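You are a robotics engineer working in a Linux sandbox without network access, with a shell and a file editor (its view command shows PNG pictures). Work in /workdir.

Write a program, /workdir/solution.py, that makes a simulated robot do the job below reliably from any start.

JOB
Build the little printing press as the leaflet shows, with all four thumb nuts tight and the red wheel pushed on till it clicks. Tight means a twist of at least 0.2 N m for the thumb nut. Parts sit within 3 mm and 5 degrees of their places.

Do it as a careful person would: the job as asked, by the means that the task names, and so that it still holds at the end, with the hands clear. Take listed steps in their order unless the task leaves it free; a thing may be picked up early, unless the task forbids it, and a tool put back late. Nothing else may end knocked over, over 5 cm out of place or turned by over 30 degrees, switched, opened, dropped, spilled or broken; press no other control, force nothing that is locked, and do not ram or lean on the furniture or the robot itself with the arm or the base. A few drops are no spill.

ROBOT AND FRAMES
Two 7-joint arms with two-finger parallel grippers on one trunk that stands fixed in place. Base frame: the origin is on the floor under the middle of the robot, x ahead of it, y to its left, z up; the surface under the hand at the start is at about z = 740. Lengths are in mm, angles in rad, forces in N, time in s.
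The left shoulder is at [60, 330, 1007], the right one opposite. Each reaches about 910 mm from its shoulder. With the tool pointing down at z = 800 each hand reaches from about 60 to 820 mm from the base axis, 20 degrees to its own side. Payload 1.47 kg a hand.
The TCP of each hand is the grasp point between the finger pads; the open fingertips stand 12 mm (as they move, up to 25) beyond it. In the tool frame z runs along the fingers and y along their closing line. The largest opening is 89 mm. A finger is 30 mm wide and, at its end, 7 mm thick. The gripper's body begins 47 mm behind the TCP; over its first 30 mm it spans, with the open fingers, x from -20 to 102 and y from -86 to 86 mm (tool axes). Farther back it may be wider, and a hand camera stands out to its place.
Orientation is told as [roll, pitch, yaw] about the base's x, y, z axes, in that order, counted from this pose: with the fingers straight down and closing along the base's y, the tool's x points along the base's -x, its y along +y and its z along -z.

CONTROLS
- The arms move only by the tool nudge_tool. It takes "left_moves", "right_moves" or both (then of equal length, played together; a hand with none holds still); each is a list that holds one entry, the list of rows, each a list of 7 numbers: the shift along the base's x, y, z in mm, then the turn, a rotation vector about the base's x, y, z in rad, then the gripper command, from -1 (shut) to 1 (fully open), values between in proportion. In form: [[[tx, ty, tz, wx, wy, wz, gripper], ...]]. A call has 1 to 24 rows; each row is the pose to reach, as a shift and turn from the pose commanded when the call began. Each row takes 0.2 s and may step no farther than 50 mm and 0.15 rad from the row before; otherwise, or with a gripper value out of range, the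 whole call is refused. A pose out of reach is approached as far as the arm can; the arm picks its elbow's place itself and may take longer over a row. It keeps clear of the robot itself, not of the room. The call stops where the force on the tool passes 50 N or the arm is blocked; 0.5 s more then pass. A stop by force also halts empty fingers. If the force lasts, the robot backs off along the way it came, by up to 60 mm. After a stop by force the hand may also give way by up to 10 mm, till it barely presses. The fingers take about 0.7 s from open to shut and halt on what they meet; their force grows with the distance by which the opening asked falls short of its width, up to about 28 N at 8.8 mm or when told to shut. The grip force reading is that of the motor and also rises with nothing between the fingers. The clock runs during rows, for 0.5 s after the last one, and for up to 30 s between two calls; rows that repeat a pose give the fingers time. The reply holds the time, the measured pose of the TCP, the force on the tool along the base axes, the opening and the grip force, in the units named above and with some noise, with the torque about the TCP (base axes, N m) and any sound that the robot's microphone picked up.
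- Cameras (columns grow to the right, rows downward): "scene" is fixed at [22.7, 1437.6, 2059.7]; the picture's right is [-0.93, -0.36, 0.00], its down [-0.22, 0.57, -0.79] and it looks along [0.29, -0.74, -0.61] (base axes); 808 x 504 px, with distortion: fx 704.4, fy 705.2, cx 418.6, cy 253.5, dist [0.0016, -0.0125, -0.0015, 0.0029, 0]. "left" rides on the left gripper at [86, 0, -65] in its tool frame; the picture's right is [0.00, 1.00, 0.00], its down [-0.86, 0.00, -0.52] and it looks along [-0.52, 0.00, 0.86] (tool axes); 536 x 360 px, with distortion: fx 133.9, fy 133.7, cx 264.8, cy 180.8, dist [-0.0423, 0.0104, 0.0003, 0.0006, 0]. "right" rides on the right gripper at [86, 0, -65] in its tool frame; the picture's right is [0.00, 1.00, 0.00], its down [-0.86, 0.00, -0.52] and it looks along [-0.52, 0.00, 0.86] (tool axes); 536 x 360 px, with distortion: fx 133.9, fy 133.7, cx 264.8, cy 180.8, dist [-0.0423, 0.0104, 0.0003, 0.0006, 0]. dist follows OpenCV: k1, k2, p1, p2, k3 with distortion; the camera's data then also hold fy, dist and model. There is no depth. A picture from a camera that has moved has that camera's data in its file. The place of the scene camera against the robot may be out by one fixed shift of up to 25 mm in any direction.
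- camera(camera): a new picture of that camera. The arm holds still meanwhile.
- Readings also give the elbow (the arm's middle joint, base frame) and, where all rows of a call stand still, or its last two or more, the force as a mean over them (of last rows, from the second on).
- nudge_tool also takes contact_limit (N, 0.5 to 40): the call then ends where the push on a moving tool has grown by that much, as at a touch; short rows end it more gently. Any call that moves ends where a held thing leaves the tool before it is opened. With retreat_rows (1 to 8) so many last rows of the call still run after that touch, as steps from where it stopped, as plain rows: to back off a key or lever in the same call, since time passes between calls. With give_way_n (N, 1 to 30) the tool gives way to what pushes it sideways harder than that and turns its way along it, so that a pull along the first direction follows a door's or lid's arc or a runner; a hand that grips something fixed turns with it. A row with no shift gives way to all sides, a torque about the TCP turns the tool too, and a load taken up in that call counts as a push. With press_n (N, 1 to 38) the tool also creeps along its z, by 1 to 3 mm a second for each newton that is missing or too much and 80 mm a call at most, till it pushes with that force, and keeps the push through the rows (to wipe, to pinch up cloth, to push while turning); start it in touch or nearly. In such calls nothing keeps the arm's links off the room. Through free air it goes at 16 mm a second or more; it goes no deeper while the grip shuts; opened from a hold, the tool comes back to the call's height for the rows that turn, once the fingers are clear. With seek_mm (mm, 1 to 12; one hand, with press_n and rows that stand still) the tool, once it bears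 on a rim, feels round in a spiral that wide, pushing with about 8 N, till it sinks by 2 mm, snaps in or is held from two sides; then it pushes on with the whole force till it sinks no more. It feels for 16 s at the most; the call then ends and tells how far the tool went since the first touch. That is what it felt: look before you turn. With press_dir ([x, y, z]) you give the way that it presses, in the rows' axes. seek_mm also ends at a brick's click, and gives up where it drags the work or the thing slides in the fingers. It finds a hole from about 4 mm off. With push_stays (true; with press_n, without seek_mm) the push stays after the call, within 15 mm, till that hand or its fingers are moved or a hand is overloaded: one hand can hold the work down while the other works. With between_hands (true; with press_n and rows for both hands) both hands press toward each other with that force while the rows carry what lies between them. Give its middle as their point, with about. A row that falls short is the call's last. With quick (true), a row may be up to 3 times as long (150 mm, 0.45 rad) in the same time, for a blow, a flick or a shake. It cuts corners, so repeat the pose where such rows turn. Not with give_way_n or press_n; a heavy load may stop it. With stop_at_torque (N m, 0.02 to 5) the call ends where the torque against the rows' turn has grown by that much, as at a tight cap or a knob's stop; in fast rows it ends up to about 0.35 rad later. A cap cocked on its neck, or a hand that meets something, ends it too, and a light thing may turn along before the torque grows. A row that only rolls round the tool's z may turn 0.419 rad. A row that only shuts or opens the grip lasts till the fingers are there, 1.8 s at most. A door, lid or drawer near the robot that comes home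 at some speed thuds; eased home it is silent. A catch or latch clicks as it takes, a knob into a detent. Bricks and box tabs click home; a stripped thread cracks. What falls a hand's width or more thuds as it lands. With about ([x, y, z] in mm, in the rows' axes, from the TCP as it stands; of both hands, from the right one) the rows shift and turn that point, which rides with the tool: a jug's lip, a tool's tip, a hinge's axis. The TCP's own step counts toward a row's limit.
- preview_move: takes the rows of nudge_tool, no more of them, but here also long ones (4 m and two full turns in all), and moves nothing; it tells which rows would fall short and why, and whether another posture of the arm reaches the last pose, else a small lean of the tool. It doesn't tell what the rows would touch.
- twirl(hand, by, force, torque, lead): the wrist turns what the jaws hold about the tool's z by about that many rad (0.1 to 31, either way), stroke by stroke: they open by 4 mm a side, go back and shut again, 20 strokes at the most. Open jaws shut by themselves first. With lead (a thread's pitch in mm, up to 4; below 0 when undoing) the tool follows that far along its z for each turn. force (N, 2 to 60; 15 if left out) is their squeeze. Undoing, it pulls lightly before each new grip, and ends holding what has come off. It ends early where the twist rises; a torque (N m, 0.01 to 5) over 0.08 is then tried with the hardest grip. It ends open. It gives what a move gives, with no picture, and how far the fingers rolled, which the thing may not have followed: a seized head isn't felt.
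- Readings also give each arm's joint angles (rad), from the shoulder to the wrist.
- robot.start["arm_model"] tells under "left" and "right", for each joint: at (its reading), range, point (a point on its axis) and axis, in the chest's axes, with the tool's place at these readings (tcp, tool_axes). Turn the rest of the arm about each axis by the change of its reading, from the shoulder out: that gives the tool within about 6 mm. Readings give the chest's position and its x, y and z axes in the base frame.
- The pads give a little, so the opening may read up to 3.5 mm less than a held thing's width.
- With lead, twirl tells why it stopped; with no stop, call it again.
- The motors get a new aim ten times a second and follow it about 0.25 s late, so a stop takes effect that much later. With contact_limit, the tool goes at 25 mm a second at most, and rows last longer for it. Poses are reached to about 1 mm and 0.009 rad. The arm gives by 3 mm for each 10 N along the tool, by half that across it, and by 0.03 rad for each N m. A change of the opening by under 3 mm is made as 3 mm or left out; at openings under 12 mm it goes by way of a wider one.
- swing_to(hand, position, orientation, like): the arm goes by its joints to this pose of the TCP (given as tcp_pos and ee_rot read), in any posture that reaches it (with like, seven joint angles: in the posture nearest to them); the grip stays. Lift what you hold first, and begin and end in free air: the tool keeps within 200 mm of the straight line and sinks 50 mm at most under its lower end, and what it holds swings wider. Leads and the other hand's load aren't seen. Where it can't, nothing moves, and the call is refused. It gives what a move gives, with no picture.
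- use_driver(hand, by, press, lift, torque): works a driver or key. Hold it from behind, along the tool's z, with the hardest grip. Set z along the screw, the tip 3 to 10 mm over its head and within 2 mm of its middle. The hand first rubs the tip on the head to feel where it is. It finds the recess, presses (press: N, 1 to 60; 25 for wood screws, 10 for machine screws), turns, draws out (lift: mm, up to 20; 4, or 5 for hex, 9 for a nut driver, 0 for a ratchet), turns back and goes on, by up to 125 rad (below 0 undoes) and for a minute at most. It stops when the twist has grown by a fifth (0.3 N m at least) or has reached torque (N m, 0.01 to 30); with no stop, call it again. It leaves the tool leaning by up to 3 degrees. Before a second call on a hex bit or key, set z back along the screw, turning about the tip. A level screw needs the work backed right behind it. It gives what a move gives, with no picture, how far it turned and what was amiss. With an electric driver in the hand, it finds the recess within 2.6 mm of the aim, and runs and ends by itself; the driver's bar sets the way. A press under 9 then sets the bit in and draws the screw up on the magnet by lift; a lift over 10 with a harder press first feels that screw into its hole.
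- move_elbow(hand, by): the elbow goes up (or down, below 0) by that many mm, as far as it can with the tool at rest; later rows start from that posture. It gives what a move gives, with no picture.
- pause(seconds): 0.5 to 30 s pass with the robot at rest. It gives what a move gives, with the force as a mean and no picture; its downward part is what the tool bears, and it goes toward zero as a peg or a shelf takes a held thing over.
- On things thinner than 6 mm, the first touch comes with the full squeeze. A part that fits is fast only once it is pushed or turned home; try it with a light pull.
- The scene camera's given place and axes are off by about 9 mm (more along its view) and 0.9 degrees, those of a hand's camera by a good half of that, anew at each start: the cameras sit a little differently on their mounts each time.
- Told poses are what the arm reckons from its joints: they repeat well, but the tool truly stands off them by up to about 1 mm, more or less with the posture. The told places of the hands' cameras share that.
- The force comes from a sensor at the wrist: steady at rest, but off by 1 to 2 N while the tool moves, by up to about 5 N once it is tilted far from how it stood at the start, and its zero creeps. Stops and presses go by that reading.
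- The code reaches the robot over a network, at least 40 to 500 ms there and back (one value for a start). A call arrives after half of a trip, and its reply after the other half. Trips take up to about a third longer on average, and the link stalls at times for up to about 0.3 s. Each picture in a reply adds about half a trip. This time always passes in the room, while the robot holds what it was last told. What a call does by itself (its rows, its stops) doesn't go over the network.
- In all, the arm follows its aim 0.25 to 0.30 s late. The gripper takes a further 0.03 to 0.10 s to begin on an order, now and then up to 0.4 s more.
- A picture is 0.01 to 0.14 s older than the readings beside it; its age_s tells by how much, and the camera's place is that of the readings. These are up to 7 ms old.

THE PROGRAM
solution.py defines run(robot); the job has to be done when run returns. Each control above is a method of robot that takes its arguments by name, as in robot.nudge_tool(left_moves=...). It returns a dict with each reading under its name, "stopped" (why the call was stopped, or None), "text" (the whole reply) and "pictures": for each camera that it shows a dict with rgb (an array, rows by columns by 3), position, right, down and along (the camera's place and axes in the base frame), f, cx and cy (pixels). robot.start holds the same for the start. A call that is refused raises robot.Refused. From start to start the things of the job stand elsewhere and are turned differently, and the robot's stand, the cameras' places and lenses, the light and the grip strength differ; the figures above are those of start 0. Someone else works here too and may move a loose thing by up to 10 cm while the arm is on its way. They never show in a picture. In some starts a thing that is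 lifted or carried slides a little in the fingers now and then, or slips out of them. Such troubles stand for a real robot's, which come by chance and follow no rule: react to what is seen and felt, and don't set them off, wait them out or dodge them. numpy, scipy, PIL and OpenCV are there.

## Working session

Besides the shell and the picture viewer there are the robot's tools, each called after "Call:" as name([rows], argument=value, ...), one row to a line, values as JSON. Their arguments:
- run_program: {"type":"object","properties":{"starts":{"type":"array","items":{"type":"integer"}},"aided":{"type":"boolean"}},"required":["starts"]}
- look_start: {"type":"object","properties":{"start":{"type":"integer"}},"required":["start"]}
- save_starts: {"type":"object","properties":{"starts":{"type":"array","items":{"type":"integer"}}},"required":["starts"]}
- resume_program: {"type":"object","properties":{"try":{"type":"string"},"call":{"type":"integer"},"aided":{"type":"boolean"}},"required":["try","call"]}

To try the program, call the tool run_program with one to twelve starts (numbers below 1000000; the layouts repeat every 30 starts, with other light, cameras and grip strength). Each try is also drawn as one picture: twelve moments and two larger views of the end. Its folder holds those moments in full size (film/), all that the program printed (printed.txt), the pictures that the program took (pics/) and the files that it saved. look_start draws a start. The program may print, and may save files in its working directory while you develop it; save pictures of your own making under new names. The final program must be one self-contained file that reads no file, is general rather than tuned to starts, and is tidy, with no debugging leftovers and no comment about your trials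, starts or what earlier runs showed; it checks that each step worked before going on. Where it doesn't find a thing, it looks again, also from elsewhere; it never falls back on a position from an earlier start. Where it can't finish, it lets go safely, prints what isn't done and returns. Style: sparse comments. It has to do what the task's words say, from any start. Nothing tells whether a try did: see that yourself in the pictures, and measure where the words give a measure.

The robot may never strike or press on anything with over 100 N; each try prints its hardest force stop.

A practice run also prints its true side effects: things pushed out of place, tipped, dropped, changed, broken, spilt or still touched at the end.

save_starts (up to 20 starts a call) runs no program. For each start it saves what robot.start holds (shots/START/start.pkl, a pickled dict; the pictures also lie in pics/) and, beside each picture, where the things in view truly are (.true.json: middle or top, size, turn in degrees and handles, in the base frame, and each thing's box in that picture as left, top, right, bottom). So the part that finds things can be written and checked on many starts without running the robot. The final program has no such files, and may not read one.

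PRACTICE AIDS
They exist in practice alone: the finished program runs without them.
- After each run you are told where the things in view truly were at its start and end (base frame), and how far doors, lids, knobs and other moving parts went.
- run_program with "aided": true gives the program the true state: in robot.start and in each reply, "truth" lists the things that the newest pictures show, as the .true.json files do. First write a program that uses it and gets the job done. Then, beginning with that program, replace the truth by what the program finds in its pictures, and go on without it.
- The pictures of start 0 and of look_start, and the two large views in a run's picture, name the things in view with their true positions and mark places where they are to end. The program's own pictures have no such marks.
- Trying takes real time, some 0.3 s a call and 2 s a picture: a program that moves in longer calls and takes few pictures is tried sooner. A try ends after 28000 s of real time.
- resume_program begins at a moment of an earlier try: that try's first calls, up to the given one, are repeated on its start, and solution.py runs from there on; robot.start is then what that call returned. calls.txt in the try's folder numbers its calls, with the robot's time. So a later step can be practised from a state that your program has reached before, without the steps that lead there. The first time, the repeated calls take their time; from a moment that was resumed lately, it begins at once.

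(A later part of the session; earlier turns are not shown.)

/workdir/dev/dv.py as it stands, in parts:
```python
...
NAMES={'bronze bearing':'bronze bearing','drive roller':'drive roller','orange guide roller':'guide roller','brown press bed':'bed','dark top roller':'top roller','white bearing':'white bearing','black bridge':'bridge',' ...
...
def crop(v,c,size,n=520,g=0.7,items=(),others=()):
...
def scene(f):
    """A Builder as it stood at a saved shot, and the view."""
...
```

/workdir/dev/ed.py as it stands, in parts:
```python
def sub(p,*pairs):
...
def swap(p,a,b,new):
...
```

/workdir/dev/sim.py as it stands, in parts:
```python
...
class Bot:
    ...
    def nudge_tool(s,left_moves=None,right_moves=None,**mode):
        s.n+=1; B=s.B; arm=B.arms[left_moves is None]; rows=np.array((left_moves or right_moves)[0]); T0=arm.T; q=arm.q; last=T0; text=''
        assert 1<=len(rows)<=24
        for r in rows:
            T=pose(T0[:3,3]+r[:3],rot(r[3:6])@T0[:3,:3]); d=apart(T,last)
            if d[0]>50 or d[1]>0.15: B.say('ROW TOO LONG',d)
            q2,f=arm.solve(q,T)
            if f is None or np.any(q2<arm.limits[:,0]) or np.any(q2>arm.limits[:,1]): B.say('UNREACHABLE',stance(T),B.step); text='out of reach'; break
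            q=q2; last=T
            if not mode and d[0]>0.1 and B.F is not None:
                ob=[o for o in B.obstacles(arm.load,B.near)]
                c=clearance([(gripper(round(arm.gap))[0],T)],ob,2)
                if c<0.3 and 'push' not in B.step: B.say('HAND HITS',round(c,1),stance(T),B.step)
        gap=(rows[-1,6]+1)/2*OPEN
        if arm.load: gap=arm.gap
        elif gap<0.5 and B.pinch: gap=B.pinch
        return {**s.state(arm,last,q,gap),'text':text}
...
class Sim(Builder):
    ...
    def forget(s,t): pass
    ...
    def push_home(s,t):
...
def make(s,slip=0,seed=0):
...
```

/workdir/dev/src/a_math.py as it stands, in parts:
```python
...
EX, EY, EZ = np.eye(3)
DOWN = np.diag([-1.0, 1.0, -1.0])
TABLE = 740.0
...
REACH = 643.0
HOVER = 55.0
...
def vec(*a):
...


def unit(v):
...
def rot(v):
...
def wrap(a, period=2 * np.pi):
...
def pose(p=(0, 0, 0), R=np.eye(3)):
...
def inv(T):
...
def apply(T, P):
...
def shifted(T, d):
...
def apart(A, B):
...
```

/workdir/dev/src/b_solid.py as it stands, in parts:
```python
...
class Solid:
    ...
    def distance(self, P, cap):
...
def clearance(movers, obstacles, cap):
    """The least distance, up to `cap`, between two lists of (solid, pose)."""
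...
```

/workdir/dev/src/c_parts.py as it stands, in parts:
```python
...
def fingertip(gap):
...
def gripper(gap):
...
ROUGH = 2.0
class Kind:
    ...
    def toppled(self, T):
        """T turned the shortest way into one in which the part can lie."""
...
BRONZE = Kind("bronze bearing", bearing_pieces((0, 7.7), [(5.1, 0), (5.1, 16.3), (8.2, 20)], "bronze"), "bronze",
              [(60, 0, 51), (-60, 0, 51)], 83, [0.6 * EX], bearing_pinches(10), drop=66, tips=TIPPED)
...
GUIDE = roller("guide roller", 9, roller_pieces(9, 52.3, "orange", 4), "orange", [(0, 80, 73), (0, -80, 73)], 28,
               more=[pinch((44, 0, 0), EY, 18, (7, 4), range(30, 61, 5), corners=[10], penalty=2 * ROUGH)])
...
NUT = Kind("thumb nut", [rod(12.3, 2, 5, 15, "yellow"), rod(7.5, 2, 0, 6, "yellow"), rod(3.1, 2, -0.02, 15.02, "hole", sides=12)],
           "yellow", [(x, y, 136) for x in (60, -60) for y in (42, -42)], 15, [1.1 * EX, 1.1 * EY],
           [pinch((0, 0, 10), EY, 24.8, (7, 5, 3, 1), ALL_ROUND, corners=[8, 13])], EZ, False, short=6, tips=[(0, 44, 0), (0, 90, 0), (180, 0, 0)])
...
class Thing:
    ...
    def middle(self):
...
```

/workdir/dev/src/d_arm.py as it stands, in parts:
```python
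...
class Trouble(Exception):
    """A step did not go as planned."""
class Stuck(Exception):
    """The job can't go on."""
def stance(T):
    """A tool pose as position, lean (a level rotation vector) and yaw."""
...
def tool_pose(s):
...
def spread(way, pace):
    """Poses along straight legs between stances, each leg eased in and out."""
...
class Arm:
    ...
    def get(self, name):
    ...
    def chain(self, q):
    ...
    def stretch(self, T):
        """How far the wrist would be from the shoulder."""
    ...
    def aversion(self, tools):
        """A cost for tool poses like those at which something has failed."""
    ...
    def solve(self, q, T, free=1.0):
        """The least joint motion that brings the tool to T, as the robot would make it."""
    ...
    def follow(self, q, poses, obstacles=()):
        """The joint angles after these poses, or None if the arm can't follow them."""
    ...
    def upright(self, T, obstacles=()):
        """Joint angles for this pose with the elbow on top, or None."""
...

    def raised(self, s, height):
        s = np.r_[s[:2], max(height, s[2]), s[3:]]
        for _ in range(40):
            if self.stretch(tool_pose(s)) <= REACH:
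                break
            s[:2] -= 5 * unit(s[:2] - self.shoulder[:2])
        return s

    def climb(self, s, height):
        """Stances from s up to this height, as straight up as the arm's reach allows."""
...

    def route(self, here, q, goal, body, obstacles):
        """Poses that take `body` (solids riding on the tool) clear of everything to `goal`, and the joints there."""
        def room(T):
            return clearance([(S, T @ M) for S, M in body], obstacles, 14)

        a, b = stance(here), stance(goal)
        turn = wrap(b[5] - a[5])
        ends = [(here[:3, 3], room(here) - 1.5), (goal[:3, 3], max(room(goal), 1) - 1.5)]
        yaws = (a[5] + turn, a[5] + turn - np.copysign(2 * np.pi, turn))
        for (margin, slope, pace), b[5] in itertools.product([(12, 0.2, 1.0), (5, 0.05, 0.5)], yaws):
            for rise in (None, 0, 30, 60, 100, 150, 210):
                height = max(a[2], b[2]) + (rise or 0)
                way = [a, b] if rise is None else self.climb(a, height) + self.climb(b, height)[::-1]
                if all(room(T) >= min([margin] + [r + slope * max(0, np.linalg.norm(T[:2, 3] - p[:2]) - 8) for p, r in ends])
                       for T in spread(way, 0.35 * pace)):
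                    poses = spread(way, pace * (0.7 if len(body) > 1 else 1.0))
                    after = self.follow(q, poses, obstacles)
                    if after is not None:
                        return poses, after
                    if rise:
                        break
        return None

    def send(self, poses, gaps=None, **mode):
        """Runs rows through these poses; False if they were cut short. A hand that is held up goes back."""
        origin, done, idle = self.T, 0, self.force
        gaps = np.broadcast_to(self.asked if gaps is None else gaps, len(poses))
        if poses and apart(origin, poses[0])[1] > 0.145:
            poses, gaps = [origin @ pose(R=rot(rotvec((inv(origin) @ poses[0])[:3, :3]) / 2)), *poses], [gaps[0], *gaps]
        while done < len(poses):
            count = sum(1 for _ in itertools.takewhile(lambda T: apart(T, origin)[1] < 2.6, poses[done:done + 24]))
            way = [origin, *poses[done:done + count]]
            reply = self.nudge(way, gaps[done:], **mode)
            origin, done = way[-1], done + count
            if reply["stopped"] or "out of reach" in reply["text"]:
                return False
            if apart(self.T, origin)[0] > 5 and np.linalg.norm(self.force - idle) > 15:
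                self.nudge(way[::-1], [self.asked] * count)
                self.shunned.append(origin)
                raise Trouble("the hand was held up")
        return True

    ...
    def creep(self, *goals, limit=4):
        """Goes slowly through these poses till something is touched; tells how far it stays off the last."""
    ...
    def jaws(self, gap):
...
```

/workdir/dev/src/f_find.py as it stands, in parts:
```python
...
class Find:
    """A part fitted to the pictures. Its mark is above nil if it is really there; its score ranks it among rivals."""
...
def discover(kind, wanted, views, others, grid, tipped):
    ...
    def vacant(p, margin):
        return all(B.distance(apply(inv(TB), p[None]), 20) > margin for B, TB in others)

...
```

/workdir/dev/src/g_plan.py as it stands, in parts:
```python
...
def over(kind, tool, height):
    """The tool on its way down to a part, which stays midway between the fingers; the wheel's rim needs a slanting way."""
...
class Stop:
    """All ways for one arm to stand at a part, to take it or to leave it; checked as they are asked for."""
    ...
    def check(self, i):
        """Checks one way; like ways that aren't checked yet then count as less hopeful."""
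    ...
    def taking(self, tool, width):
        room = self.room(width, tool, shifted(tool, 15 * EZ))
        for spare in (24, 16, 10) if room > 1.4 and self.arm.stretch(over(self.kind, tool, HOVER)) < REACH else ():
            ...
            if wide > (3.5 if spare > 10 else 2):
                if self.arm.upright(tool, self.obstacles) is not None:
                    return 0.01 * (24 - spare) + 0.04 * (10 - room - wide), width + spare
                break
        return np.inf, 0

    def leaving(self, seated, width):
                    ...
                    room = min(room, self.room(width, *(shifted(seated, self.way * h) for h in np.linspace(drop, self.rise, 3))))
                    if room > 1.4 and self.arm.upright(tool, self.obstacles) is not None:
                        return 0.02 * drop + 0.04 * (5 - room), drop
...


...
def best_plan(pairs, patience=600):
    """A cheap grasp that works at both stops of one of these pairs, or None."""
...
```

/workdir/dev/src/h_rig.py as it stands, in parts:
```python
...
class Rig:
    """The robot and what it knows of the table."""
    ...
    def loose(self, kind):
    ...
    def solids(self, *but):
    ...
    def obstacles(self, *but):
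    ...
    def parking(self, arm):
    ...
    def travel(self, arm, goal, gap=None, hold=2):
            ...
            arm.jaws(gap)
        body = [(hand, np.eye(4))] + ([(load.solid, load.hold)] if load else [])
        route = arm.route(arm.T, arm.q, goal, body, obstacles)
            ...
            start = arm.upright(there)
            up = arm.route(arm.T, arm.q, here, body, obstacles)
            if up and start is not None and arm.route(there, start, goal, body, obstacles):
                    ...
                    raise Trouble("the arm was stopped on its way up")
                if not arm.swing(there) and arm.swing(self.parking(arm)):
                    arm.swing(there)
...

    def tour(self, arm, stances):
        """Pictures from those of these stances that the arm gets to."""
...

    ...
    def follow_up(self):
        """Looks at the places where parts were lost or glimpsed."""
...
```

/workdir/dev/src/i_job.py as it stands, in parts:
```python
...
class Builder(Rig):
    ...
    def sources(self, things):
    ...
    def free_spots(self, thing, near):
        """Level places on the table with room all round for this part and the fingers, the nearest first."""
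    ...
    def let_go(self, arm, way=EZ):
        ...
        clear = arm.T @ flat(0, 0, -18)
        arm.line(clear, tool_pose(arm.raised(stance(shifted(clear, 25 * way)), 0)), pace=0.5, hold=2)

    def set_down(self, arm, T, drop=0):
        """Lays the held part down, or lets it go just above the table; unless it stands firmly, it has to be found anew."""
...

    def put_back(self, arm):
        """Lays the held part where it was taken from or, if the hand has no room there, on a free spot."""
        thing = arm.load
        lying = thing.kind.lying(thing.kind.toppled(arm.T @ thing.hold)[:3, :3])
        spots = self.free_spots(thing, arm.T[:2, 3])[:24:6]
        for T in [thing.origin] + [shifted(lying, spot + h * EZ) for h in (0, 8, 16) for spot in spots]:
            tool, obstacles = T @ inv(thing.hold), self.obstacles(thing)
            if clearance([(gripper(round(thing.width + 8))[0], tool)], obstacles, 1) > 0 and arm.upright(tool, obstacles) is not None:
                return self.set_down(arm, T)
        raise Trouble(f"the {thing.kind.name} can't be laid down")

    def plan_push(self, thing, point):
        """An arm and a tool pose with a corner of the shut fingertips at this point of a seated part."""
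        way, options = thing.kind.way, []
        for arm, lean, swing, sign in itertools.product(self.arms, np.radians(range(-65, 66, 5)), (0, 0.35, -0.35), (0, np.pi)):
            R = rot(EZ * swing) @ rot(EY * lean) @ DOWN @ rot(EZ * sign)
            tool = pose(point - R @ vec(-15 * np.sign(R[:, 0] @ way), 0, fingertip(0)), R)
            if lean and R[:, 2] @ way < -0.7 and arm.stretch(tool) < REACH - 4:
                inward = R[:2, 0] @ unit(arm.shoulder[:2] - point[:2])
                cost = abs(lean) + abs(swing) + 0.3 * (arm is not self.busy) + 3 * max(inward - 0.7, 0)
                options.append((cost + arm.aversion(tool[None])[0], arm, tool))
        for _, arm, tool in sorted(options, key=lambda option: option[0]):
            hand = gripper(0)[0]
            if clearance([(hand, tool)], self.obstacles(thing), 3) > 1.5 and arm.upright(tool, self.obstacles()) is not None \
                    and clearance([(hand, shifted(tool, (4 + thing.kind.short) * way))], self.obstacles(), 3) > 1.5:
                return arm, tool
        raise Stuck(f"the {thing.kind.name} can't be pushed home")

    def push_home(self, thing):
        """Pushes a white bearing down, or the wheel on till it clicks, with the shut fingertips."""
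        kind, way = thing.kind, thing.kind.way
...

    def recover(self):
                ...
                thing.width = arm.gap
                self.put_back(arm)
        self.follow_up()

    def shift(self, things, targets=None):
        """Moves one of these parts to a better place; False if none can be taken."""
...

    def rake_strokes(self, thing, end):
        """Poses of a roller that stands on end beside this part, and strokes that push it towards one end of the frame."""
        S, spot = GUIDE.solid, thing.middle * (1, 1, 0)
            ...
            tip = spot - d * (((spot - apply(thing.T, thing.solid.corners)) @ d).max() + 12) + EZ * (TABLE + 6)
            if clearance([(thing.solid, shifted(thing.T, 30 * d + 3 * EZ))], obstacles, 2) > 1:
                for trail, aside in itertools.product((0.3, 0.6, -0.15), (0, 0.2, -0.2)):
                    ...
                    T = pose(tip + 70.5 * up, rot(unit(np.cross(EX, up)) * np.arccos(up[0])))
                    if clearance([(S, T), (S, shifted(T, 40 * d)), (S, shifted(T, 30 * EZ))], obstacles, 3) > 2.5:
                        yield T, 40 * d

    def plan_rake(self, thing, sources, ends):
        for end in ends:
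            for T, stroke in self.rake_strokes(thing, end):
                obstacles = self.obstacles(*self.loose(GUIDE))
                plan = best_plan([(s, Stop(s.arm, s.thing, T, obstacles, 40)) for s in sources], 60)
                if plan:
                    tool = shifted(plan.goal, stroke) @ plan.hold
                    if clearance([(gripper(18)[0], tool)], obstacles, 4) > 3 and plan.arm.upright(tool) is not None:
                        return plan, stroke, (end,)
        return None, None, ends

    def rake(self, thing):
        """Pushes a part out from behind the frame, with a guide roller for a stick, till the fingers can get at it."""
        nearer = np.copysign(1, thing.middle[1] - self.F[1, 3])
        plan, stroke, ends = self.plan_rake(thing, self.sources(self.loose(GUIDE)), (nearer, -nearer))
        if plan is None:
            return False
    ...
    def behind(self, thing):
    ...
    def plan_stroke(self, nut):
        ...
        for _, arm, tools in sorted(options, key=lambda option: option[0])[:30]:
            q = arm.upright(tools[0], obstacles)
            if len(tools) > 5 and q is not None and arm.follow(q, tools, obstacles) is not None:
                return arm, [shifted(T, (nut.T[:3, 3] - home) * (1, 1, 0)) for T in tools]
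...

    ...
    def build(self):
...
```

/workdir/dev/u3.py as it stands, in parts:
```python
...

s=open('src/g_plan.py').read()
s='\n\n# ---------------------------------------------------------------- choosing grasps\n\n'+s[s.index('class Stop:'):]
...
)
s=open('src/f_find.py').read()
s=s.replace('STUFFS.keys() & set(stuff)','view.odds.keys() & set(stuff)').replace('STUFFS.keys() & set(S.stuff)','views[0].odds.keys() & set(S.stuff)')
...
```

```bash
cd /workdir/dev; export OMP_NUM_THREADS=1 OPENBLAS_NUM_THREADS=1
python - <<'E'
from ed import *
sub('src/d_arm.py',("    def raised(self, s, height):",'''    def reaches(self, poses, obstacles=()):
        """Whether the arm can stand at the first of these poses and go on through the others."""
        q = self.upright(poses[0], obstacles)
        return q is not None and self.follow(q, poses[1:], obstacles) is not None

    def raised(self, s, height):'''))
sub('src/g_plan.py',("                if self.arm.upright(tool, self.obstacles) is not None:\n                    return 0.01","                if self.arm.reaches([over(self.kind, tool, HOVER), tool], self.obstacles):\n                    return 0.01"),
("if room > 1.4 and self.arm.upright(tool, self.obstacles) is not None:","if room > 1.4 and self.arm.reaches([shifted(seated, self.way * self.rise), tool], self.obstacles):"))
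swap('src/i_job.py','    def plan_push(self','    def push_home(self','''    def plan_push(self, thing, point):
        """An arm and a tool pose with a corner of the shut fingertips at this point of a seated part."""
        way, hand, options = thing.kind.way, gripper(0)[0], []
        for arm, lean, swing, sign in itertools.product(self.arms, np.radians(range(-65, 66, 5)), (0, 0.35, -0.35), (0, np.pi)):
            R = rot(EZ * swing) @ rot(EY * lean) @ DOWN @ rot(EZ * sign)
            tip = vec(-15, -7, 0) * np.sign(np.round(way @ R, 3)) + EZ * fingertip(0)
            tool = pose(point - R @ tip, R)
            if lean and R[:, 2] @ way < -0.7 and arm.stretch(tool) < REACH - 4:
                inward = R[:2, 0] @ unit(arm.shoulder[:2] - point[:2])
                cost = abs(lean) + abs(swing) + 0.3 * (arm is not self.busy) + 3 * max(inward - 0.7, 0)
                options.append((cost + arm.aversion(tool[None])[0], arm, tool))
        for _, arm, tool in sorted(options, key=lambda option: option[0]):
            if clearance([(hand, tool)], self.obstacles(thing), 3) > 1 \\
                    and clearance([(hand, shifted(tool, (4 + thing.kind.short) * way))], self.obstacles(), 3) > 1.5 \\
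                    and arm.reaches([shifted(tool, 25 * way), shifted(tool, -5 * way)], self.obstacles()):
                return arm, tool
        raise Stuck(f"the {thing.kind.name} can't be pushed home")

''')
sub('src/i_job.py',("""            q = arm.upright(tools[0], obstacles)
            if len(tools) > 5 and q is not None and arm.follow(q, tools, obstacles) is not None:""","""            if len(tools) > 5 and arm.reaches([shifted(tools[0], 28 * EZ), *tools], obstacles):"""))
E
cat ed.py
(python sim.py "range(0,30,2)" > o0.txt 2>&1 &  python sim.py "range(1,30,2)" > o1.txt 2>&1; wait); cat o0.txt o1.txt | grep -v " ok .*troubles 0"
```

```text
def sub(p,*pairs):
    p='/workdir/dev/'+p; s=open(p).read()
    for a,b in pairs:
        assert s.count(a)==1,(p,a,s.count(a)); s=s.replace(a,b)
    open(p,'w').write(s)
def swap(p,a,b,new):
    p='/workdir/dev/'+p; s=open(p).read(); i=s.index(a); j=s.index(b,i) if b else len(s); open(p,'w').write(s[:i]+new+s[j:])
28 STUCK there is no free way bed cpu 19 takes 22 swings 9 troubles 14 stroke 0
      !! there is no free way | set_in bed
      !! there is no free way | set_in bed
      !! there is no free way | set_in bed
3 STUCK no thumb nut can be taken thumb nut cpu 56 takes 16 swings 5 troubles 14 stroke 19
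      !! no thumb nut can be taken | tighten
      !! no thumb nut can be taken | tighten
      !! no thumb nut can be taken | tighten
25 STUCK there is no free way thumb nut cpu 58 takes 31 swings 9 troubles 16 stroke 18
      !! there is no free way | set_in thumb nut
      !! there is no free way | set_in thumb nut
      !! there is no free way | set_in thumb nut
```

```bash
cd /workdir/dev; export OMP_NUM_THREADS=1 OPENBLAS_NUM_THREADS=1
cat > t_r.py <<'E'
from sim import *
s=int(sys.argv[1]); B=make(s%30,float(sys.argv[2]) if sys.argv[2:] else 0,s); B.halt=True
_t=Rig.travel; last={}
def travel(self,arm,goal,*a,**k): last.update(arm=arm,goal=goal); return _t(self,arm,goal,*a,**k)
Rig.travel=travel
try: B.build()
except Halt: pass
arm,goal=last['arm'],last['goal']; print(B.said,B.F[:3,3],arm.hand,'here',stance(arm.T),'goal',stance(goal),'stretch',arm.stretch(arm.T),arm.stretch(goal),'q',arm.q)
load=arm.load; ob=B.obstacles(load); hand=gripper(round(arm.gap))[0]; body=[(hand,np.eye(4))]+([(load.solid,load.hold)] if load else [])
here,there=(tool_pose(arm.raised(stance(T),1030)) for T in (arm.T,goal)); st=arm.upright(there)
print('upright goal',arm.upright(goal,ob),'there',stance(there),st,'up',bool(arm.route(arm.T,arm.q,here,body,ob)),'down',st is not None and bool(arm.route(there,st,goal,body,ob)))
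for nm,T in (('here',arm.T),('goal',goal)):
    print(nm,[(round(clearance([(S,W@M) for S,M in body],ob,14),1),int(arm.stretch(W)),arm.upright(W,ob) is not None) for W in spread(arm.climb(stance(T),1030),0.3)])
print([(t.kind.name,t.middle.round()) for t in B.things if t.seat is None]); print(arm.limits.T)
E
for s in 28 25 3; do python t_r.py $s; done
```

```text
['!! there is no free way | set_in bed'] [ 650. -200.  740.] right here [ 751.13 -520.56  814.44   -0.09   -0.01    1.64] goal [ 648.3  -304.    933.44   -0.     -0.09    3.14] stretch 636.1597133392274 518.8402554903621 q [-0.24  1.1  -0.    0.8  -0.09  1.22  1.29]
upright goal [ 0.05  0.36  0.    1.69 -0.    1.    0.05] there [ 648.3  -304.   1030.     -0.     -0.09    3.14] [ 0.05  0.31  0.    1.48 -0.    1.26  0.05] up False down True
here [(np.float64(-40.5), 636, True), (np.float64(-40.5), 638, True), (np.float64(-40.5), 639, True), (np.float64(-40.5), 641, True), (np.float64(-40.5), 642, True), (np.float64(-41.0), 642, True), (np.float64(-41.9), 641, True), (np.float64(-42.8), 640, True), (np.float64(-43.6), 640, True), (np.float64(-44.5), 640, True), (np.float64(-43.1), 641, True), (np.float64(-40.0), 641, True), (np.float64(-36.2), 641, True), (np.float64(-28.8), 640, True), (np.float64(-21.1), 640, True), (np.float64(-13.5), 640, True), (np.float64(-5.8), 640, True), (np.float64(1.5), 641, True), (np.float64(5.4), 642, True)]
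goal [(14, 521, True), (14, 525, True), (14, 530, True), (14, 536, True), (14, 541, True), (14, 547, True), (14, 554, True), (14, 557, True)]
[('white bearing', array([ 532., -519.,  753.])), ('bridge', array([ 354., -409.,  753.])), ('white bearing', array([ 635., -664.,  753.])), ('bridge', array([ 630., -431.,  753.])), ('top roller', array([678.,  83., 768.])), ('bed', array([ 855., -515.,  764.])), ('thumb nut', array([412., -85., 747.])), ('thumb nut', array([496.,  34., 747.])), ('thumb nut', array([828., 116., 747.])), ('thumb nut', array([520., 269., 747.])), ('wheel', array([804., -27., 798.]))]
[[-3.05 -2.02 -3.05 -0.05 -3.05 -1.66 -3.05]
 [ 3.05  2.06  3.05  3.16  3.05  3.11  3.05]]
['!! there is no free way | set_in thumb nut'] [650.   0. 740.] left here [532.6  -25.72 797.19   0.04  -0.17   0.21] goal [708.59  45.17 926.69  -0.16  -0.07  -1.15] stretch 489.4492412421827 621.0924828064785 q [ 0.66  0.55  0.02  1.83 -0.24  0.66 -2.07]
upright goal [0.38 0.82 0.   0.99 0.13 1.21 2.33] there [ 694.85   51.2  1030.     -0.16   -0.07   -1.15] [0.37 0.81 0.   0.73 0.12 1.49 2.36] up False down True
here [(np.float64(6.1), 489, True), (np.float64(3.8), 490, True), (np.float64(3.0), 492, True), (np.float64(13.3), 494, True), (14, 496, True), (14, 498, True), (14, 501, True), (14, 505, True), (14, 508, True), (14, 512, True), (14, 517, True), (14, 521, True), (14, 526, True), (14, 531, True), (14, 537, True), (14, 543, True), (14, 549, True), (14, 552, True)]
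goal [(np.float64(12.4), 622, True), (14, 626, True), (14, 629, True), (14, 633, True), (14, 637, True), (14, 640, True), (14, 639, True), (14, 639, True), (14, 640, True), (14, 640, True)]
[('thumb nut', array([509., 290., 747.])), ('thumb nut', array([536., -25., 747.])), ('thumb nut', array([836., 262., 747.])), ('thumb nut', array([510., 133., 747.])), ('wheel', array([804., 179., 798.]))]
[[-3.05 -2.02 -3.05 -0.05 -3.05 -1.66 -3.05]
 [ 3.05  2.06  3.05  3.16  3.05  3.11  3.05]]
['!! no thumb nut can be taken | tighten'] [ 650. -100.  740.] left here [590.   -58.   934.49   0.    -0.     1.26] goal [590.   -58.   932.49   0.    -0.    -2.51] stretch 606.5647314846161 605.993064520555 q [ 0.12  0.92  0.98  1.09 -0.72  1.46 -0.93]
upright goal [0.63 0.71 0.   1.14 0.   1.3  1.26] there [ 590.    -58.   1030.      0.     -0.     -2.51] [0.63 0.78 0.   0.72 0.   1.64 1.26] up True down True
here [(14, 608, True), (14, 612, True), (14, 617, True), (14, 621, True), (14, 626, True), (14, 632, True), (14, 637, True), (14, 640, True)]
goal [(14, 608, True), (14, 612, True), (14, 616, True), (14, 621, True), (14, 626, True), (14, 632, True), (14, 637, True), (14, 640, True)]
[('thumb nut', array([ 786., -109.,  747.])), ('wheel', array([813., 112., 798.]))]
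[[-3.05 -2.02 -3.05 -0.05 -3.05 -1.66 -3.05]
 [ 3.05  2.06  3.05  3.16  3.05  3.11  3.05]]
```

```bash
cd /workdir/dev; export OMP_NUM_THREADS=1 OPENBLAS_NUM_THREADS=1
python - <<'E'
from ed import *
sub('src/d_arm.py',("        ends = [(here[:3, 3], room(here) - 1.5), (goal[:3, 3], max(room(goal), 1) - 1.5)]","        ends = [(here[:3, 3], min(room(here), 3.5) - 1.5), (goal[:3, 3], np.clip(room(goal), 1, 3.5) - 1.5)]"),
("[(12, 0.2, 1.0), (5, 0.05, 0.5)]","[(12, 0.3, 1.0), (5, 0.05, 0.5)]"))
swap('src/h_rig.py',"            up = arm.route(arm.T, arm.q, here, body, obstacles)","                if not arm.swing(there) and",'''            if start is not None and arm.route(there, start, goal, body, obstacles):
                up = arm.route(arm.T, arm.q, here, body, obstacles)
                if not (arm.send(up[0]) if up else arm.creep(*map(tool_pose, arm.climb(stance(arm.T), 1030)), limit=10) < 20):
                    raise Trouble("the arm was stopped on its way up")
''')
E
cat > t_s.py <<'E'
from sim import *
s=int(sys.argv[1]); B=make(s%30,float(sys.argv[2]) if sys.argv[2:] else 0,s); B.halt=True
def trace(name):
    f=getattr(Sim,name)
    def g(self,*a,**k):
        t0=time.time(); r=f(self,*a,**k)
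        d=lambda x:[d(y) for y in x] if isinstance(x,list) else f'{x.kind.name[:5]}@{(x.middle-B.F[:3,3])[:2].round()}z{x.T[2,2]:.1f}' if isinstance(x,Thing) else d(x.thing)+x.arm.hand[0] if isinstance(x,(Stop,Plan)) else ''
        print(name,d(a[0]),'->',bool(r[0] if isinstance(r,tuple) else r),f'{time.time()-t0:.0f}s'); return r
    setattr(Sim,name,g)
for n in ('shift','rake','plan_rake','make_room'): trace(n)
try: B.build()
except Halt: pass
print(B.said,B.drops)
E
python t_s.py 3 | cut -c1-200; python sim.py "[25,28]"
```

```text
shift ['thumb@[136.  -9.]z1.0'] -> False 0s
plan_rake thumb@[136.  -9.]z1.0 -> False 14s
rake thumb@[136.  -9.]z1.0 -> False 14s
shift ['thumb@[136.  -9.]z1.0'] -> False 0s
make_room thumb@[136.  -9.]z1.0 -> False 0s
plan_rake thumb@[136.  -9.]z1.0 -> False 0s
rake thumb@[136.  -9.]z1.0 -> False 0s
['!! no thumb nut can be taken | tighten'] []
25 ok cpu 19 takes 18 swings 8 troubles 0 stroke 18
28 ok cpu 21 takes 21 swings 15 troubles 0 stroke 19
```

```bash
cd /workdir/dev; export OMP_NUM_THREADS=1 OPENBLAS_NUM_THREADS=1
cat > t_g.py <<'E'
from sim import *
B=make(3); t=[t for t in B.things if B.behind(t)][0]; print(t.middle,B.F[:3,3])
src=B.sources(B.loose(GUIDE))
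for s in src:
    ok=set()
    for i in range(len(s.cost)):
        if not s.checked[i] and np.isfinite(s.cost[i]): s.check(i)
    print(s.arm.hand,s.thing.middle.round(),[(int(g),GUIDE.holds[g][:3,3].round().tolist(),round(np.degrees(np.arcsin(GUIDE.holds[g][0,2])))) for g in sorted(set(s.grasps[np.isfinite(s.cost)])) if GUIDE.penalties[g]>3][:40:3])
for end in (-1,1):
    for T,stroke in list(B.rake_strokes(t,end))[::3]:
        ob=B.obstacles(*B.loose(GUIDE)); out=[]
        for a in B.arms:
            s=Stop(a,src[0].thing,T,ob,40)
            for i in range(len(s.cost)):
                if not s.checked[i] and np.isfinite(s.cost[i]): s.check(i)
            out.append((a.hand,len(s.cost),sorted(set(s.grasps[np.isfinite(s.cost)].tolist()))[:12]))
        print(end,T[:3,3].round(),T[:3,0],out)
E
python t_g.py | cut -c1-600
```

```text
[ 786. -109.  747.] [ 650. -100.  740.]
left [682. 251. 757.] [(184, [55.0, 0.0, 18.0], -30), (192, [56.0, 0.0, 17.0], -35), (195, [48.0, 0.0, 23.0], -35), (208, [59.0, 0.0, 15.0], -45)]
right [682. 251. 757.] []
left [687. 301. 757.] [(184, [55.0, 0.0, 18.0], -30), (187, [46.0, 0.0, 23.0], -30), (194, [48.0, 0.0, 23.0], -35), (202, [50.0, 0.0, 23.0], -40), (210, [52.0, 0.0, 22.0], -45)]
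right [687. 301. 757.] []
-1 [778. -65. 814.] [-0.05  0.28  0.96] [('left', 1141, [2, 3, 4, 5, 6, 8, 9, 10, 12, 16, 18, 161]), ('right', 1157, [180, 181, 182, 183, 184, 185, 186, 187, 188, 189, 190, 191])]
-1 [775. -49. 806.] [-0.09  0.51  0.86] [('left', 853, [0, 2, 177, 179, 204, 205, 207, 208, 209, 211, 212, 213]), ('right', 881, [204, 205, 207, 208, 209, 211, 212, 213, 214, 215, 216, 217])]
-1 [784. -95. 816.] [ 0.03 -0.15  0.99] [('left', 396, [189, 193, 196, 197, 199, 200, 201, 203, 204, 205, 206, 207]), ('right', 1109, [188, 189, 192, 193, 196, 197, 198, 199, 200, 201, 202, 203])]
-1 [786. -64. 814.] [0.   0.29 0.96] [('left', 1244, [4, 5, 6, 7, 8, 9, 10, 11, 12, 13, 14, 16]), ('right', 1282, [180, 181, 182, 183, 184, 185, 186, 187, 188, 189, 190, 191])]
-1 [786. -48. 806.] [0.   0.51 0.86] [('left', 1022, [0, 1, 2, 3, 4, 6, 8, 10, 12, 16, 161, 165]), ('right', 847, [0, 1, 2, 3, 176, 177, 178, 179, 188, 189, 192, 193])]
-1 [786. -95. 816.] [-0.   -0.15  0.99] [('left', 403, [189, 193, 196, 197, 200, 201, 203, 204, 205, 207, 208, 209]), ('right', 1075, [188, 189, 190, 191, 192, 193, 194, 195, 196, 197, 198, 199])]
-1 [786. -64. 814.] [0.   0.29 0.96] [('left', 1242, [4, 5, 6, 7, 8, 9, 10, 11, 12, 13, 14, 16]), ('right', 1287, [180, 181, 182, 183, 184, 185, 186, 187, 188, 189, 190, 191])]
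-1 [786. -48. 806.] [0.   0.51 0.86] [('left', 1017, [0, 1, 2, 3, 4, 6, 8, 10, 12, 16, 161, 165]), ('right', 855, [0, 1, 2, 3, 176, 177, 178, 179, 188, 189, 192, 193])]
-1 [786. -95. 816.] [ 0.   -0.15  0.99] [('left', 405, [189, 193, 196, 197, 200, 201, 203, 204, 205, 207, 208, 209]), ('right', 1073, [188, 189, 190, 191, 192, 193, 194, 195, 196, 197, 198, 199])]
1 [ 779. -153.  814.] [-0.05 -0.28  0.96] [('left', 179, []), ('right', 1773, [0, 1, 2, 3, 4, 5, 6, 7, 8, 9, 10, 11])]
1 [ 776. -169.  806.] [-0.08 -0.51  0.86] [('left', 31, []), ('right', 1443, [0, 1, 2, 3, 4, 6, 8, 10, 169, 171, 173, 175])]
1 [ 784. -123.  816.] [0.02 0.15 0.99] [('left', 541, [204, 205, 208, 209, 212, 213, 215, 216, 217, 219, 220, 221]), ('right', 1364, [28, 29, 30, 31, 32, 33, 34, 35, 36, 37, 38, 39])]
1 [ 786. -154.  814.] [ 0.   -0.29  0.96] [('left', 120, []), ('right', 1823, [0, 1, 2, 3, 4, 5, 6, 7, 8, 9, 10, 11])]
1 [ 786. -170.  806.] [ 0.   -0.51  0.86] [('left', 4, []), ('right', 1900, [0, 1, 2, 3, 4, 5, 6, 8, 9, 10, 12, 14])]
1 [ 786. -123.  816.] [-0.    0.15  0.99] [('left', 573, [204, 205, 208, 209, 212, 213, 215, 216, 217, 219, 220, 221]), ('right', 1394, [22, 23, 26, 27, 28, 29, 30, 31, 32, 33, 34, 35])]
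1 [ 786. -154.  814.] [ 0.   -0.29  0.96] [('left', 132, []), ('right', 1819, [0, 1, 2, 3, 4, 5, 6, 7, 8, 9, 10, 11])]
1 [ 786. -170.  806.] [ 0.   -0.51  0.86] [('left', 6, []), ('right', 1893, [0, 1, 2, 3, 4, 5, 6, 8, 9, 10, 12, 16])]
1 [ 786. -123.  816.] [0.   0.15 0.99] [('left', 567, [204, 205, 208, 209, 212, 213, 215, 216, 217, 219, 220, 221]), ('right', 1390, [22, 23, 26, 27, 28, 29, 30, 31, 32, 33, 34, 35])]
```

```bash
cd /workdir/dev; export OMP_NUM_THREADS=1 OPENBLAS_NUM_THREADS=1
python - <<'E'
from ed import *
sub('src/i_job.py',("""        plan, stroke, ends = self.plan_rake(thing, self.sources(self.loose(GUIDE)), (nearer, -nearer))
""","""        sources = self.sources(self.loose(GUIDE))
        for source in sources:
            source.cost[GUIDE.penalties[source.grasps] < ROUGH] = np.inf
        plan, stroke, ends = self.plan_rake(thing, sources, (nearer, -nearer))
"""))
E
python t_s.py 3 | cut -c1-200; python t_s.py 0;  python t_s.py 1;  python t_s.py 18
```

```text
shift ['thumb@[136.  -9.]z1.0'] -> False 0s
plan_rake thumb@[136.  -9.]z1.0 -> False 14s
rake thumb@[136.  -9.]z1.0 -> False 14s
shift ['thumb@[136.  -9.]z1.0'] -> False 0s
make_room thumb@[136.  -9.]z1.0 -> False 0s
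plan_rake thumb@[136.  -9.]z1.0 -> False 0s
rake thumb@[136.  -9.]z1.0 -> False 0s
['!! no thumb nut can be taken | tighten'] []
shift ['thumb@[ 97. -39.]z1.0'] -> False 1s
plan_rake thumb@[ 97. -39.]z1.0 -> True 2s
plan_rake thumb@[108. -60.]z1.0 -> True 0s
rake thumb@[119. -82.]z1.0 -> True 4s
shift ['thumb@[-220.  120.]z1.0'] -> True 1s
shift [] -> False 0s
[] []
shift ['thumb@[123. -63.]z1.0', 'white@[141.  -6.]z1.0'] -> False 1s
plan_rake thumb@[123. -63.]z1.0 -> True 1s
rake thumb@[132. -85.]z1.0 -> True 2s
shift ['thumb@[-220.  150.]z1.0', 'white@[141.  -6.]z1.0'] -> True 1s
shift ['white@[141.  -6.]z1.0'] -> False 0s
plan_rake white@[141.  -6.]z1.0 -> True 0s
rake white@[144. -30.]z1.0 -> True 1s
shift ['white@[-280.   60.]z1.0'] -> True 0s
shift [] -> False 0s
[] []
shift ['bridg@[-220.  240.]z1.0', 'thumb@[119.  67.]z1.0', 'thumb@[119.  -3.]z1.0'] -> True 1s
shift ['thumb@[119.  67.]z1.0', 'thumb@[119.  -3.]z1.0'] -> False 1s
plan_rake thumb@[119.  67.]z1.0 -> True 3s
rake thumb@[129.  89.]z1.0 -> True 3s
shift ['thumb@[-280.   30.]z1.0', 'thumb@[119.  -3.]z1.0'] -> True 1s
shift ['thumb@[119.  -3.]z1.0'] -> False 0s
plan_rake thumb@[119.  -3.]z1.0 -> True 1s
plan_rake thumb@[125. -26.]z1.0 -> True 0s
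plan_rake thumb@[132. -49.]z1.0 -> True 0s
["!! the guide roller can't be laid down | take guide roller"] []
```

```bash
cd /workdir/dev; export OMP_NUM_THREADS=1 OPENBLAS_NUM_THREADS=1
cat > t_g.py <<'E'
from sim import *
B=make(3); t=[t for t in B.things if B.behind(t)][0]; print(t.middle,B.F[:3,3])
src=B.sources(B.loose(GUIDE))
for source in src: source.cost[GUIDE.penalties[source.grasps] < ROUGH] = np.inf
for end in (-1,1):
    for T,stroke in list(B.rake_strokes(t,end))[:18]:
        ob=B.obstacles(*B.loose(GUIDE)); plan=best_plan([(s, Stop(s.arm, s.thing, T, ob, 40)) for s in src], 60)
        if plan:
            tool = shifted(plan.goal, stroke) @ plan.hold
            print(end,T[:3,3].round(),T[:3,0],plan.arm.hand,np.degrees(stance(tool)[3:]).round(),round(clearance([(gripper(18)[0], tool)], ob, 4),1),plan.arm.stretch(tool).round(),plan.arm.upright(tool) is not None)
E
python t_g.py | cut -c1-600
```

```text
[ 786. -109.  747.] [ 650. -100.  740.]
-1 [765. -66. 812.] [-0.24  0.28  0.93] left [ -61.   -5. -102.] -0.8 636.0 True
-1 [787. -49. 807.] [0.08 0.51 0.86] left [  10.  -41. -133.] -11.6 646.0 False
-1 [784. -95. 816.] [ 0.03 -0.15  0.99] left [-24. -30. -46.] -9.2 646.0 True
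-1 [797. -95. 814.] [ 0.22 -0.14  0.97] left [-32. -31. -42.] -14.0 650.0 False
-1 [800. -65. 812.] [0.19 0.28 0.94] left [ -8. -49.  12.] -9.4 617.0 True
-1 [773. -65. 812.] [-0.19  0.28  0.94] left [-62.  -8. -95.] -1.6 630.0 True
-1 [786. -48. 806.] [0.   0.51 0.86] left [  3. -31.  52.] -11.4 648.0 False
-1 [798. -49. 806.] [0.17 0.51 0.84] left [-16. -50.  21.] -11.7 591.0 True
-1 [786. -95. 816.] [-0.   -0.15  0.99] left [-27. -28. -53.] -9.2 642.0 True
-1 [800. -95. 814.] [ 0.19 -0.15  0.97] left [-33. -33. -43.] -13.5 643.0 True
1 [ 784. -123.  816.] [0.02 0.15 0.99] left [ -5. -44.   6.] 0.7 609.0 True
1 [ 797. -123.  814.] [0.22 0.14 0.97] left [ -4. -47.   6.] -1.9 621.0 True
1 [ 786. -123.  816.] [-0.    0.15  0.99] left [ -5. -45.   6.] -4.4 602.0 True
1 [ 800. -123.  814.] [0.19 0.15 0.97] left [ -4. -49.   6.] -0.1 615.0 True
```

```bash
cd /workdir/dev; export OMP_NUM_THREADS=1 OPENBLAS_NUM_THREADS=1
python - <<'E'
from ed import *
swap('src/i_job.py',"    def plan_rake(self","    def rake(self",'''    def plan_rake(self, thing, sources, ends):
        obstacles, arms = self.obstacles(*self.loose(GUIDE)), {source.arm for source in sources if best_plan([(source, source)])}
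        for length, end in itertools.product((40, 26), ends):
            for T, d in self.rake_strokes(thing, end, length):
                swept = obstacles + [(S, shifted(M, -length * d)) for S, M in obstacles]
                targets = {arm: Stop(arm, sources[0].thing, T, swept, 40) for arm in arms}
                for arm, target in targets.items():
                    target.cost[arm.stretch(target.tools + pose(length * d) - np.eye(4)) > REACH] = np.inf
                plan = best_plan([(source, targets[source.arm]) for source in sources if source.arm in arms], 60)
                if plan:
                    return plan, length * d, (end,)
        return None, None, ends

''')
sub('src/i_job.py',("def rake_strokes(self, thing, end):","def rake_strokes(self, thing, end, length):"),
("and strokes that push it towards one end of the frame.","and directions that push it towards one end of the frame."),
("shifted(thing.T, 30 * d + 3 * EZ)","shifted(thing.T, (length - 10) * d + 3 * EZ)"),
("(S, shifted(T, 40 * d)), (S","(S, shifted(T, length * d)), (S"),("yield T, 40 * d","yield T, d"),
("> 0 and arm.upright(tool, obstacles) is not None:\n                return self.set_down(arm, T)","> 0 \\\n                    and arm.reaches([shifted(tool, 24 * EZ), tool], obstacles):\n                return self.set_down(arm, T)"))
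E
for s in 3 18 0 1; do python t_s.py $s | cut -c1-200 | grep -v "^shift"; done
```

```text
plan_rake thumb@[136.  -9.]z1.0 -> True 1s
plan_rake thumb@[140. -33.]z1.0 -> True 0s
["!! the guide roller can't be laid down | take guide roller"] []
plan_rake thumb@[119.  67.]z1.0 -> True 1s
rake thumb@[129.  89.]z1.0 -> True 1s
plan_rake thumb@[119.  -3.]z1.0 -> True 0s
plan_rake thumb@[125. -26.]z1.0 -> True 0s
plan_rake thumb@[132. -49.]z1.0 -> True 0s
["!! the guide roller can't be laid down | take guide roller"] []
plan_rake thumb@[ 97. -39.]z1.0 -> True 1s
plan_rake thumb@[108. -60.]z1.0 -> True 0s
rake thumb@[119. -82.]z1.0 -> True 3s
[] []
plan_rake thumb@[123. -63.]z1.0 -> True 1s
rake thumb@[132. -85.]z1.0 -> True 1s
plan_rake white@[141.  -6.]z1.0 -> True 1s
rake white@[144. -30.]z1.0 -> True 1s
[] []
```

```bash
cd /workdir/dev; export OMP_NUM_THREADS=1 OPENBLAS_NUM_THREADS=1
cat > t_g.py <<'E'
from sim import *
for s in (3,18):
    B=make(s); B.halt=True
    try: B.build()
    except Halt: pass
    arm=B.busy; t=arm.load; tool=t.origin@inv(t.hold); ob=B.obstacles(t)
    print(stance(tool),clearance([(gripper(26)[0], tool)], ob, 5),[(h,arm.stretch(shifted(tool,h*EZ)).round(),arm.upright(shifted(tool,h*EZ)),arm.upright(shifted(tool,h*EZ),ob) is not None) for h in (0,24,55)])
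E
python t_g.py | cut -c1-600
```

```text
[628.4  307.16 771.92  -0.08  -0.78   3.04] 2.509608423069004 [(0, np.float64(360.0), None, False), (24, np.float64(353.0), None, False), (55, np.float64(346.0), array([ 0.07,  0.39,  0.  ,  2.03,  2.81,  0.07, -2.83]), True)]
[621.09 391.03 771.92  -0.01  -0.79   3.12] 2.4196450850867848 [(0, np.float64(355.0), None, False), (24, np.float64(349.0), None, False), (55, np.float64(342.0), array([-0.06,  0.37,  0.  ,  2.08,  2.58,  0.1 , -2.64]), True)]
```

```bash
cd /workdir/dev; export OMP_NUM_THREADS=1 OPENBLAS_NUM_THREADS=1
cat > t_g.py <<'E'
from sim import *
B=make(3); arm=B.arms[0]; rng=np.random.default_rng(0)
def up(T,free,shares=(0.35,0.7,1.0)):
        self=arm; s = stance(T)
        q = vec(np.arctan2(s[1] - self.shoulder[1], s[0] - self.shoulder[0]), 0.2, 0, 1.6, 0, 1.0, 0)
        seed, axes, _ = self.chain(q)
        q[6] = np.sign(axes[6, 2]) * wrap(s[5] - stance(seed)[5])
        a = stance(self.chain(q)[0])
        s[5] = a[5] + wrap(s[5] - a[5])
        for share in shares:
            q, _ = self.solve(q, tool_pose(a + (s - a) * share), free)
        q[6] = wrap(q[6])
        return self.follow(q, [T])
R=[]
while len(R)<600:
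    a=rng.uniform(0,6.28); l=rng.uniform(0,1.1)
    T=tool_pose(vec(rng.uniform(330,850),rng.uniform(-200,600),rng.uniform(770,950),l*np.cos(a),l*np.sin(a),rng.uniform(0,6.28)))
    if arm.stretch(T)>REACH: continue
    R.append([up(T,vec(1,1,0,1,1,1,1)),up(T,1.0),up(T,vec(1,1,.5,1,.5,1,1))])
for k in range(3):
    Q=np.array([r[k] for r in R if r[k] is not None]); print(k,len(Q),'|q5|>1.6',np.sum(abs(Q[:,4])>1.6),'>2.2',np.sum(abs(Q[:,4])>2.2),'q3',np.percentile(abs(Q[:,2]),[50,90,99]))
print(sum(r[0] is None and r[1] is not None for r in R),sum(r[0] is not None and r[1] is None for r in R),sum(all(x is None for x in r) for r in R))
E
python t_g.py | cut -c1-600
```

```text
0 545 |q5|>1.6 30 >2.2 7 q3 [0. 0. 0.]
1 540 |q5|>1.6 21 >2.2 4 q3 [0.29 0.86 2.13]
2 358 |q5|>1.6 12 >2.2 2 q3 [0.18 0.69 1.35]
13 18 41
```

```bash
cd /workdir/dev; export OMP_NUM_THREADS=1 OPENBLAS_NUM_THREADS=1
python - <<'E'
from ed import *
swap('src/d_arm.py',"    def route(self, here","    def send(self",'''    def route(self, here, q, goal, room, obstacles):
        """Poses that lead to `goal` with `room` to spare, and the joints there."""
        a, b = stance(here), stance(goal)
        turn = wrap(b[5] - a[5])
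        ends = [(here[:3, 3], min(room(here), 3.5) - 1.5), (goal[:3, 3], np.clip(room(goal), 1, 3.5) - 1.5)]
        yaws = (a[5] + turn, a[5] + turn - np.copysign(2 * np.pi, turn))
        for (margin, slope), b[5] in itertools.product([(12, 0.3), (5, 0.05)], yaws):
            for rise in (None, 0, 30, 60, 100, 150, 210):
                height = max(a[2], b[2]) + (rise or 0)
                way = [a, b] if rise is None else self.climb(a, height) + self.climb(b, height)[::-1]
                if all(room(T) >= min([margin] + [r + slope * max(0, np.linalg.norm(T[:2, 3] - p[:2]) - 8) for p, r in ends])
                       for T in spread(way, margin / 36)):
                    poses = spread(way, min(margin / 12, 0.7 if self.load else 1.0))
                    after = self.follow(q, poses, obstacles)
                    if after is not None:
                        return poses, after
                    if rise:
                        break
        return None

    def drive(self, poses, room):
        """Follows a route, slowly and by touch where there is little room."""
        narrow = [room(T) < 8 for T in (self.T, *poses)]
        for slow, leg in itertools.groupby(range(len(poses)), lambda k: narrow[k] or narrow[k + 1]):
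            if not self.send([poses[k] for k in leg], **({"contact_limit": 15} if slow else {})):
                return False
        return True

''')
swap('src/h_rig.py',"        body = [(hand, np.eye(4))]","    def tour(self",'''
        def room(T):
            return clearance([(hand, T)] + ([(load.solid, T @ load.hold)] if load else []), obstacles, 14)

        route = arm.route(arm.T, arm.q, goal, room, obstacles)
        upright = arm.upright(goal)
        if route is None or upright is not None and np.abs(route[1] - upright)[:6].max() > (1.0 if load else 0.6):
            here, there = (tool_pose(arm.raised(stance(T), 1030)) for T in (arm.T, goal))
            start = arm.upright(there)
            if start is not None and arm.route(there, start, goal, room, obstacles):
                up = arm.route(arm.T, arm.q, here, room, obstacles)
                if not (arm.drive(up[0], room) if up else arm.creep(*map(tool_pose, arm.climb(stance(arm.T), 1030)), limit=10) < 20):
                    raise Trouble("the arm was stopped on its way up")
                if not arm.swing(there) and arm.swing(self.parking(arm)):
                    arm.swing(there)
                route = arm.route(arm.T, arm.q, goal, room, obstacles)
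        if route is None or not arm.drive(route[0] + [goal] * max(hold, not route[0]), room):
            arm.shunned.append(goal)
            raise Trouble("the arm was stopped on its way" if route else "there is no free way")

''')
swap('src/i_job.py',"    def put_back(self","    def plan_push(self",'''    def put_back(self, arm):
        """Lays the held part where it was taken from, else on a free spot, else on whatever is under it."""
        thing = arm.load
        hand, obstacles = gripper(round(thing.width + 8))[0], self.obstacles(thing)
        lying = thing.kind.lying(thing.kind.toppled(arm.T @ thing.hold)[:3, :3])
        spots = self.free_spots(thing, arm.T[:2, 3])[:24:6]
        for T in [thing.origin] + [shifted(lying, spot + h * EZ) for h in (0, 8, 16) for spot in spots]:
            tool = T @ inv(thing.hold)
            above = shifted(tool, 24 * EZ)
            if clearance([(hand, tool)], obstacles, 1) > 0 and (T is thing.origin or arm.reaches([above, tool], obstacles)) \\
                    and all(apart(above, failed)[0] > 5 for failed in arm.shunned):
                return self.set_down(arm, T)
        arm.creep(shifted(arm.T, (TABLE - arm.T[2, 3]) * EZ))
        thing.T = arm.T @ thing.hold
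        self.forget(thing)
        self.let_go(arm)

''')
sub('src/i_job.py',("25 * way)), 0)), pace=0.5, hold=2)","25 * way)), 0)), pace=0.2, hold=2, contact_limit=15)"),
("""                self.put_back(arm)
        self.follow_up()""","""                self.put_back(arm)
            elif arm.asked == 0 and arm.gap > 4:
                arm.jaws(arm.gap + 8)
        self.follow_up()"""))
sub('src/f_find.py',("""        return all(B.distance(apply(inv(TB), p[None]), 20) > margin for B, TB in others)""",
"""        return all(B.distance(apply(inv(TB), p[None]), 20) > margin and np.linalg.norm(apply(TB, B.middle) - p) > 12
                   for B, TB in others)"""))
sub('sim.py',("if not mode and d[0]>0.1","if mode.get('contact_limit',15)==15 and 'stop_at_torque' not in mode and d[0]>0.1"))
sub('t_r.py',("body=[(hand,np.eye(4))]+([(load.solid,load.hold)] if load else [])","body=[(hand,np.eye(4))]+([(load.solid,load.hold)] if load else []); room=lambda T:clearance([(S,T@M) for S,M in body],ob,14)"),("here,body,ob","here,room,ob"),("goal,body,ob","goal,room,ob"))
E
(python sim.py "range(0,30,2)" > o0.txt 2>&1 &  python sim.py "range(1,30,2)" > o1.txt 2>&1; wait); cat o0.txt o1.txt | grep -v " ok .*troubles 0"
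```

```text
(no output)
```

```bash
cd /workdir/dev; export OMP_NUM_THREADS=1 OPENBLAS_NUM_THREADS=1
cat > t_sl.py <<'E'
from dv import *
ims=[]
for f,kind,near in (('022_start42/shot_0060',BRONZE,(592,1)),('022_start30/shot_0042',NUT,(770,-180)),('022_start58/shot_0046',BRONZE,(760,-290))):
    B,arm,v=scene(f); t=min(B.loose(kind),key=lambda t:np.linalg.norm(t.middle[:2]-near)); others=B.solids(t)
    fd=Find(kind,t.T,[v],others,0.3)
    tr=[x for x in v.d.get('truth',[]) if NAMES.get(x['name'])==kind.name]
    print(f,t.middle,B.F[:3,3],'sup',round(fd.support,2),'col',round(fd.colour,2),'px',round(fd.pixels),[x['centre'] for x in tr])
    ims.append(crop(v,t.middle,150,400,items=[(t.solid,t.T)],others=others))
cv2.imwrite('/workdir/pics/a.png',np.hstack(ims)[...,::-1])
E
python t_sl.py; grep -B12 -m1 "not where" /workdir/runs/022_start31/log.txt | cut -c1-170
```

```text
022_start42/shot_0060 [592.06   1.36 749.74] [ 700.26 -100.92  740.01] sup 0.73 col 1.84 px 29 [[590.0, 2.0, 750.0], [760.0, -100.0, 801.0]]
022_start30/shot_0042 [ 758.21 -160.32  747.72] [649.38 -99.1  739.92] sup 0.0 col 1.0 px 0 [[485.0, -220.0, 747.0], [533.0, -144.0, 747.0], [781.0, 279.0, 747.0]]
022_start58/shot_0046 [ 764.54 -287.35  750.22] [ 649.48 -198.23  739.95] sup 0.39 col 0.78 px 30 [[769.0, -292.0, 750.0], [624.0, -594.0, 750.0]]
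   0      0 survey
   1      2   swing left
   2      5   swing right
  16     34   swing left
  27     53   F [ 650.19 -148.61  739.94] 0.01 16 things []
  27     53 shift
  27     53   take <right white bearing@[ 791. -155.  753.] w34.5 gap44 d0 [19. -5. 76.]->[-14. -14. -46.]>
  31     72     forget white bearing@[ 791. -155.  753.]
  31     72     !! Trouble the white bearing is not where it was
```

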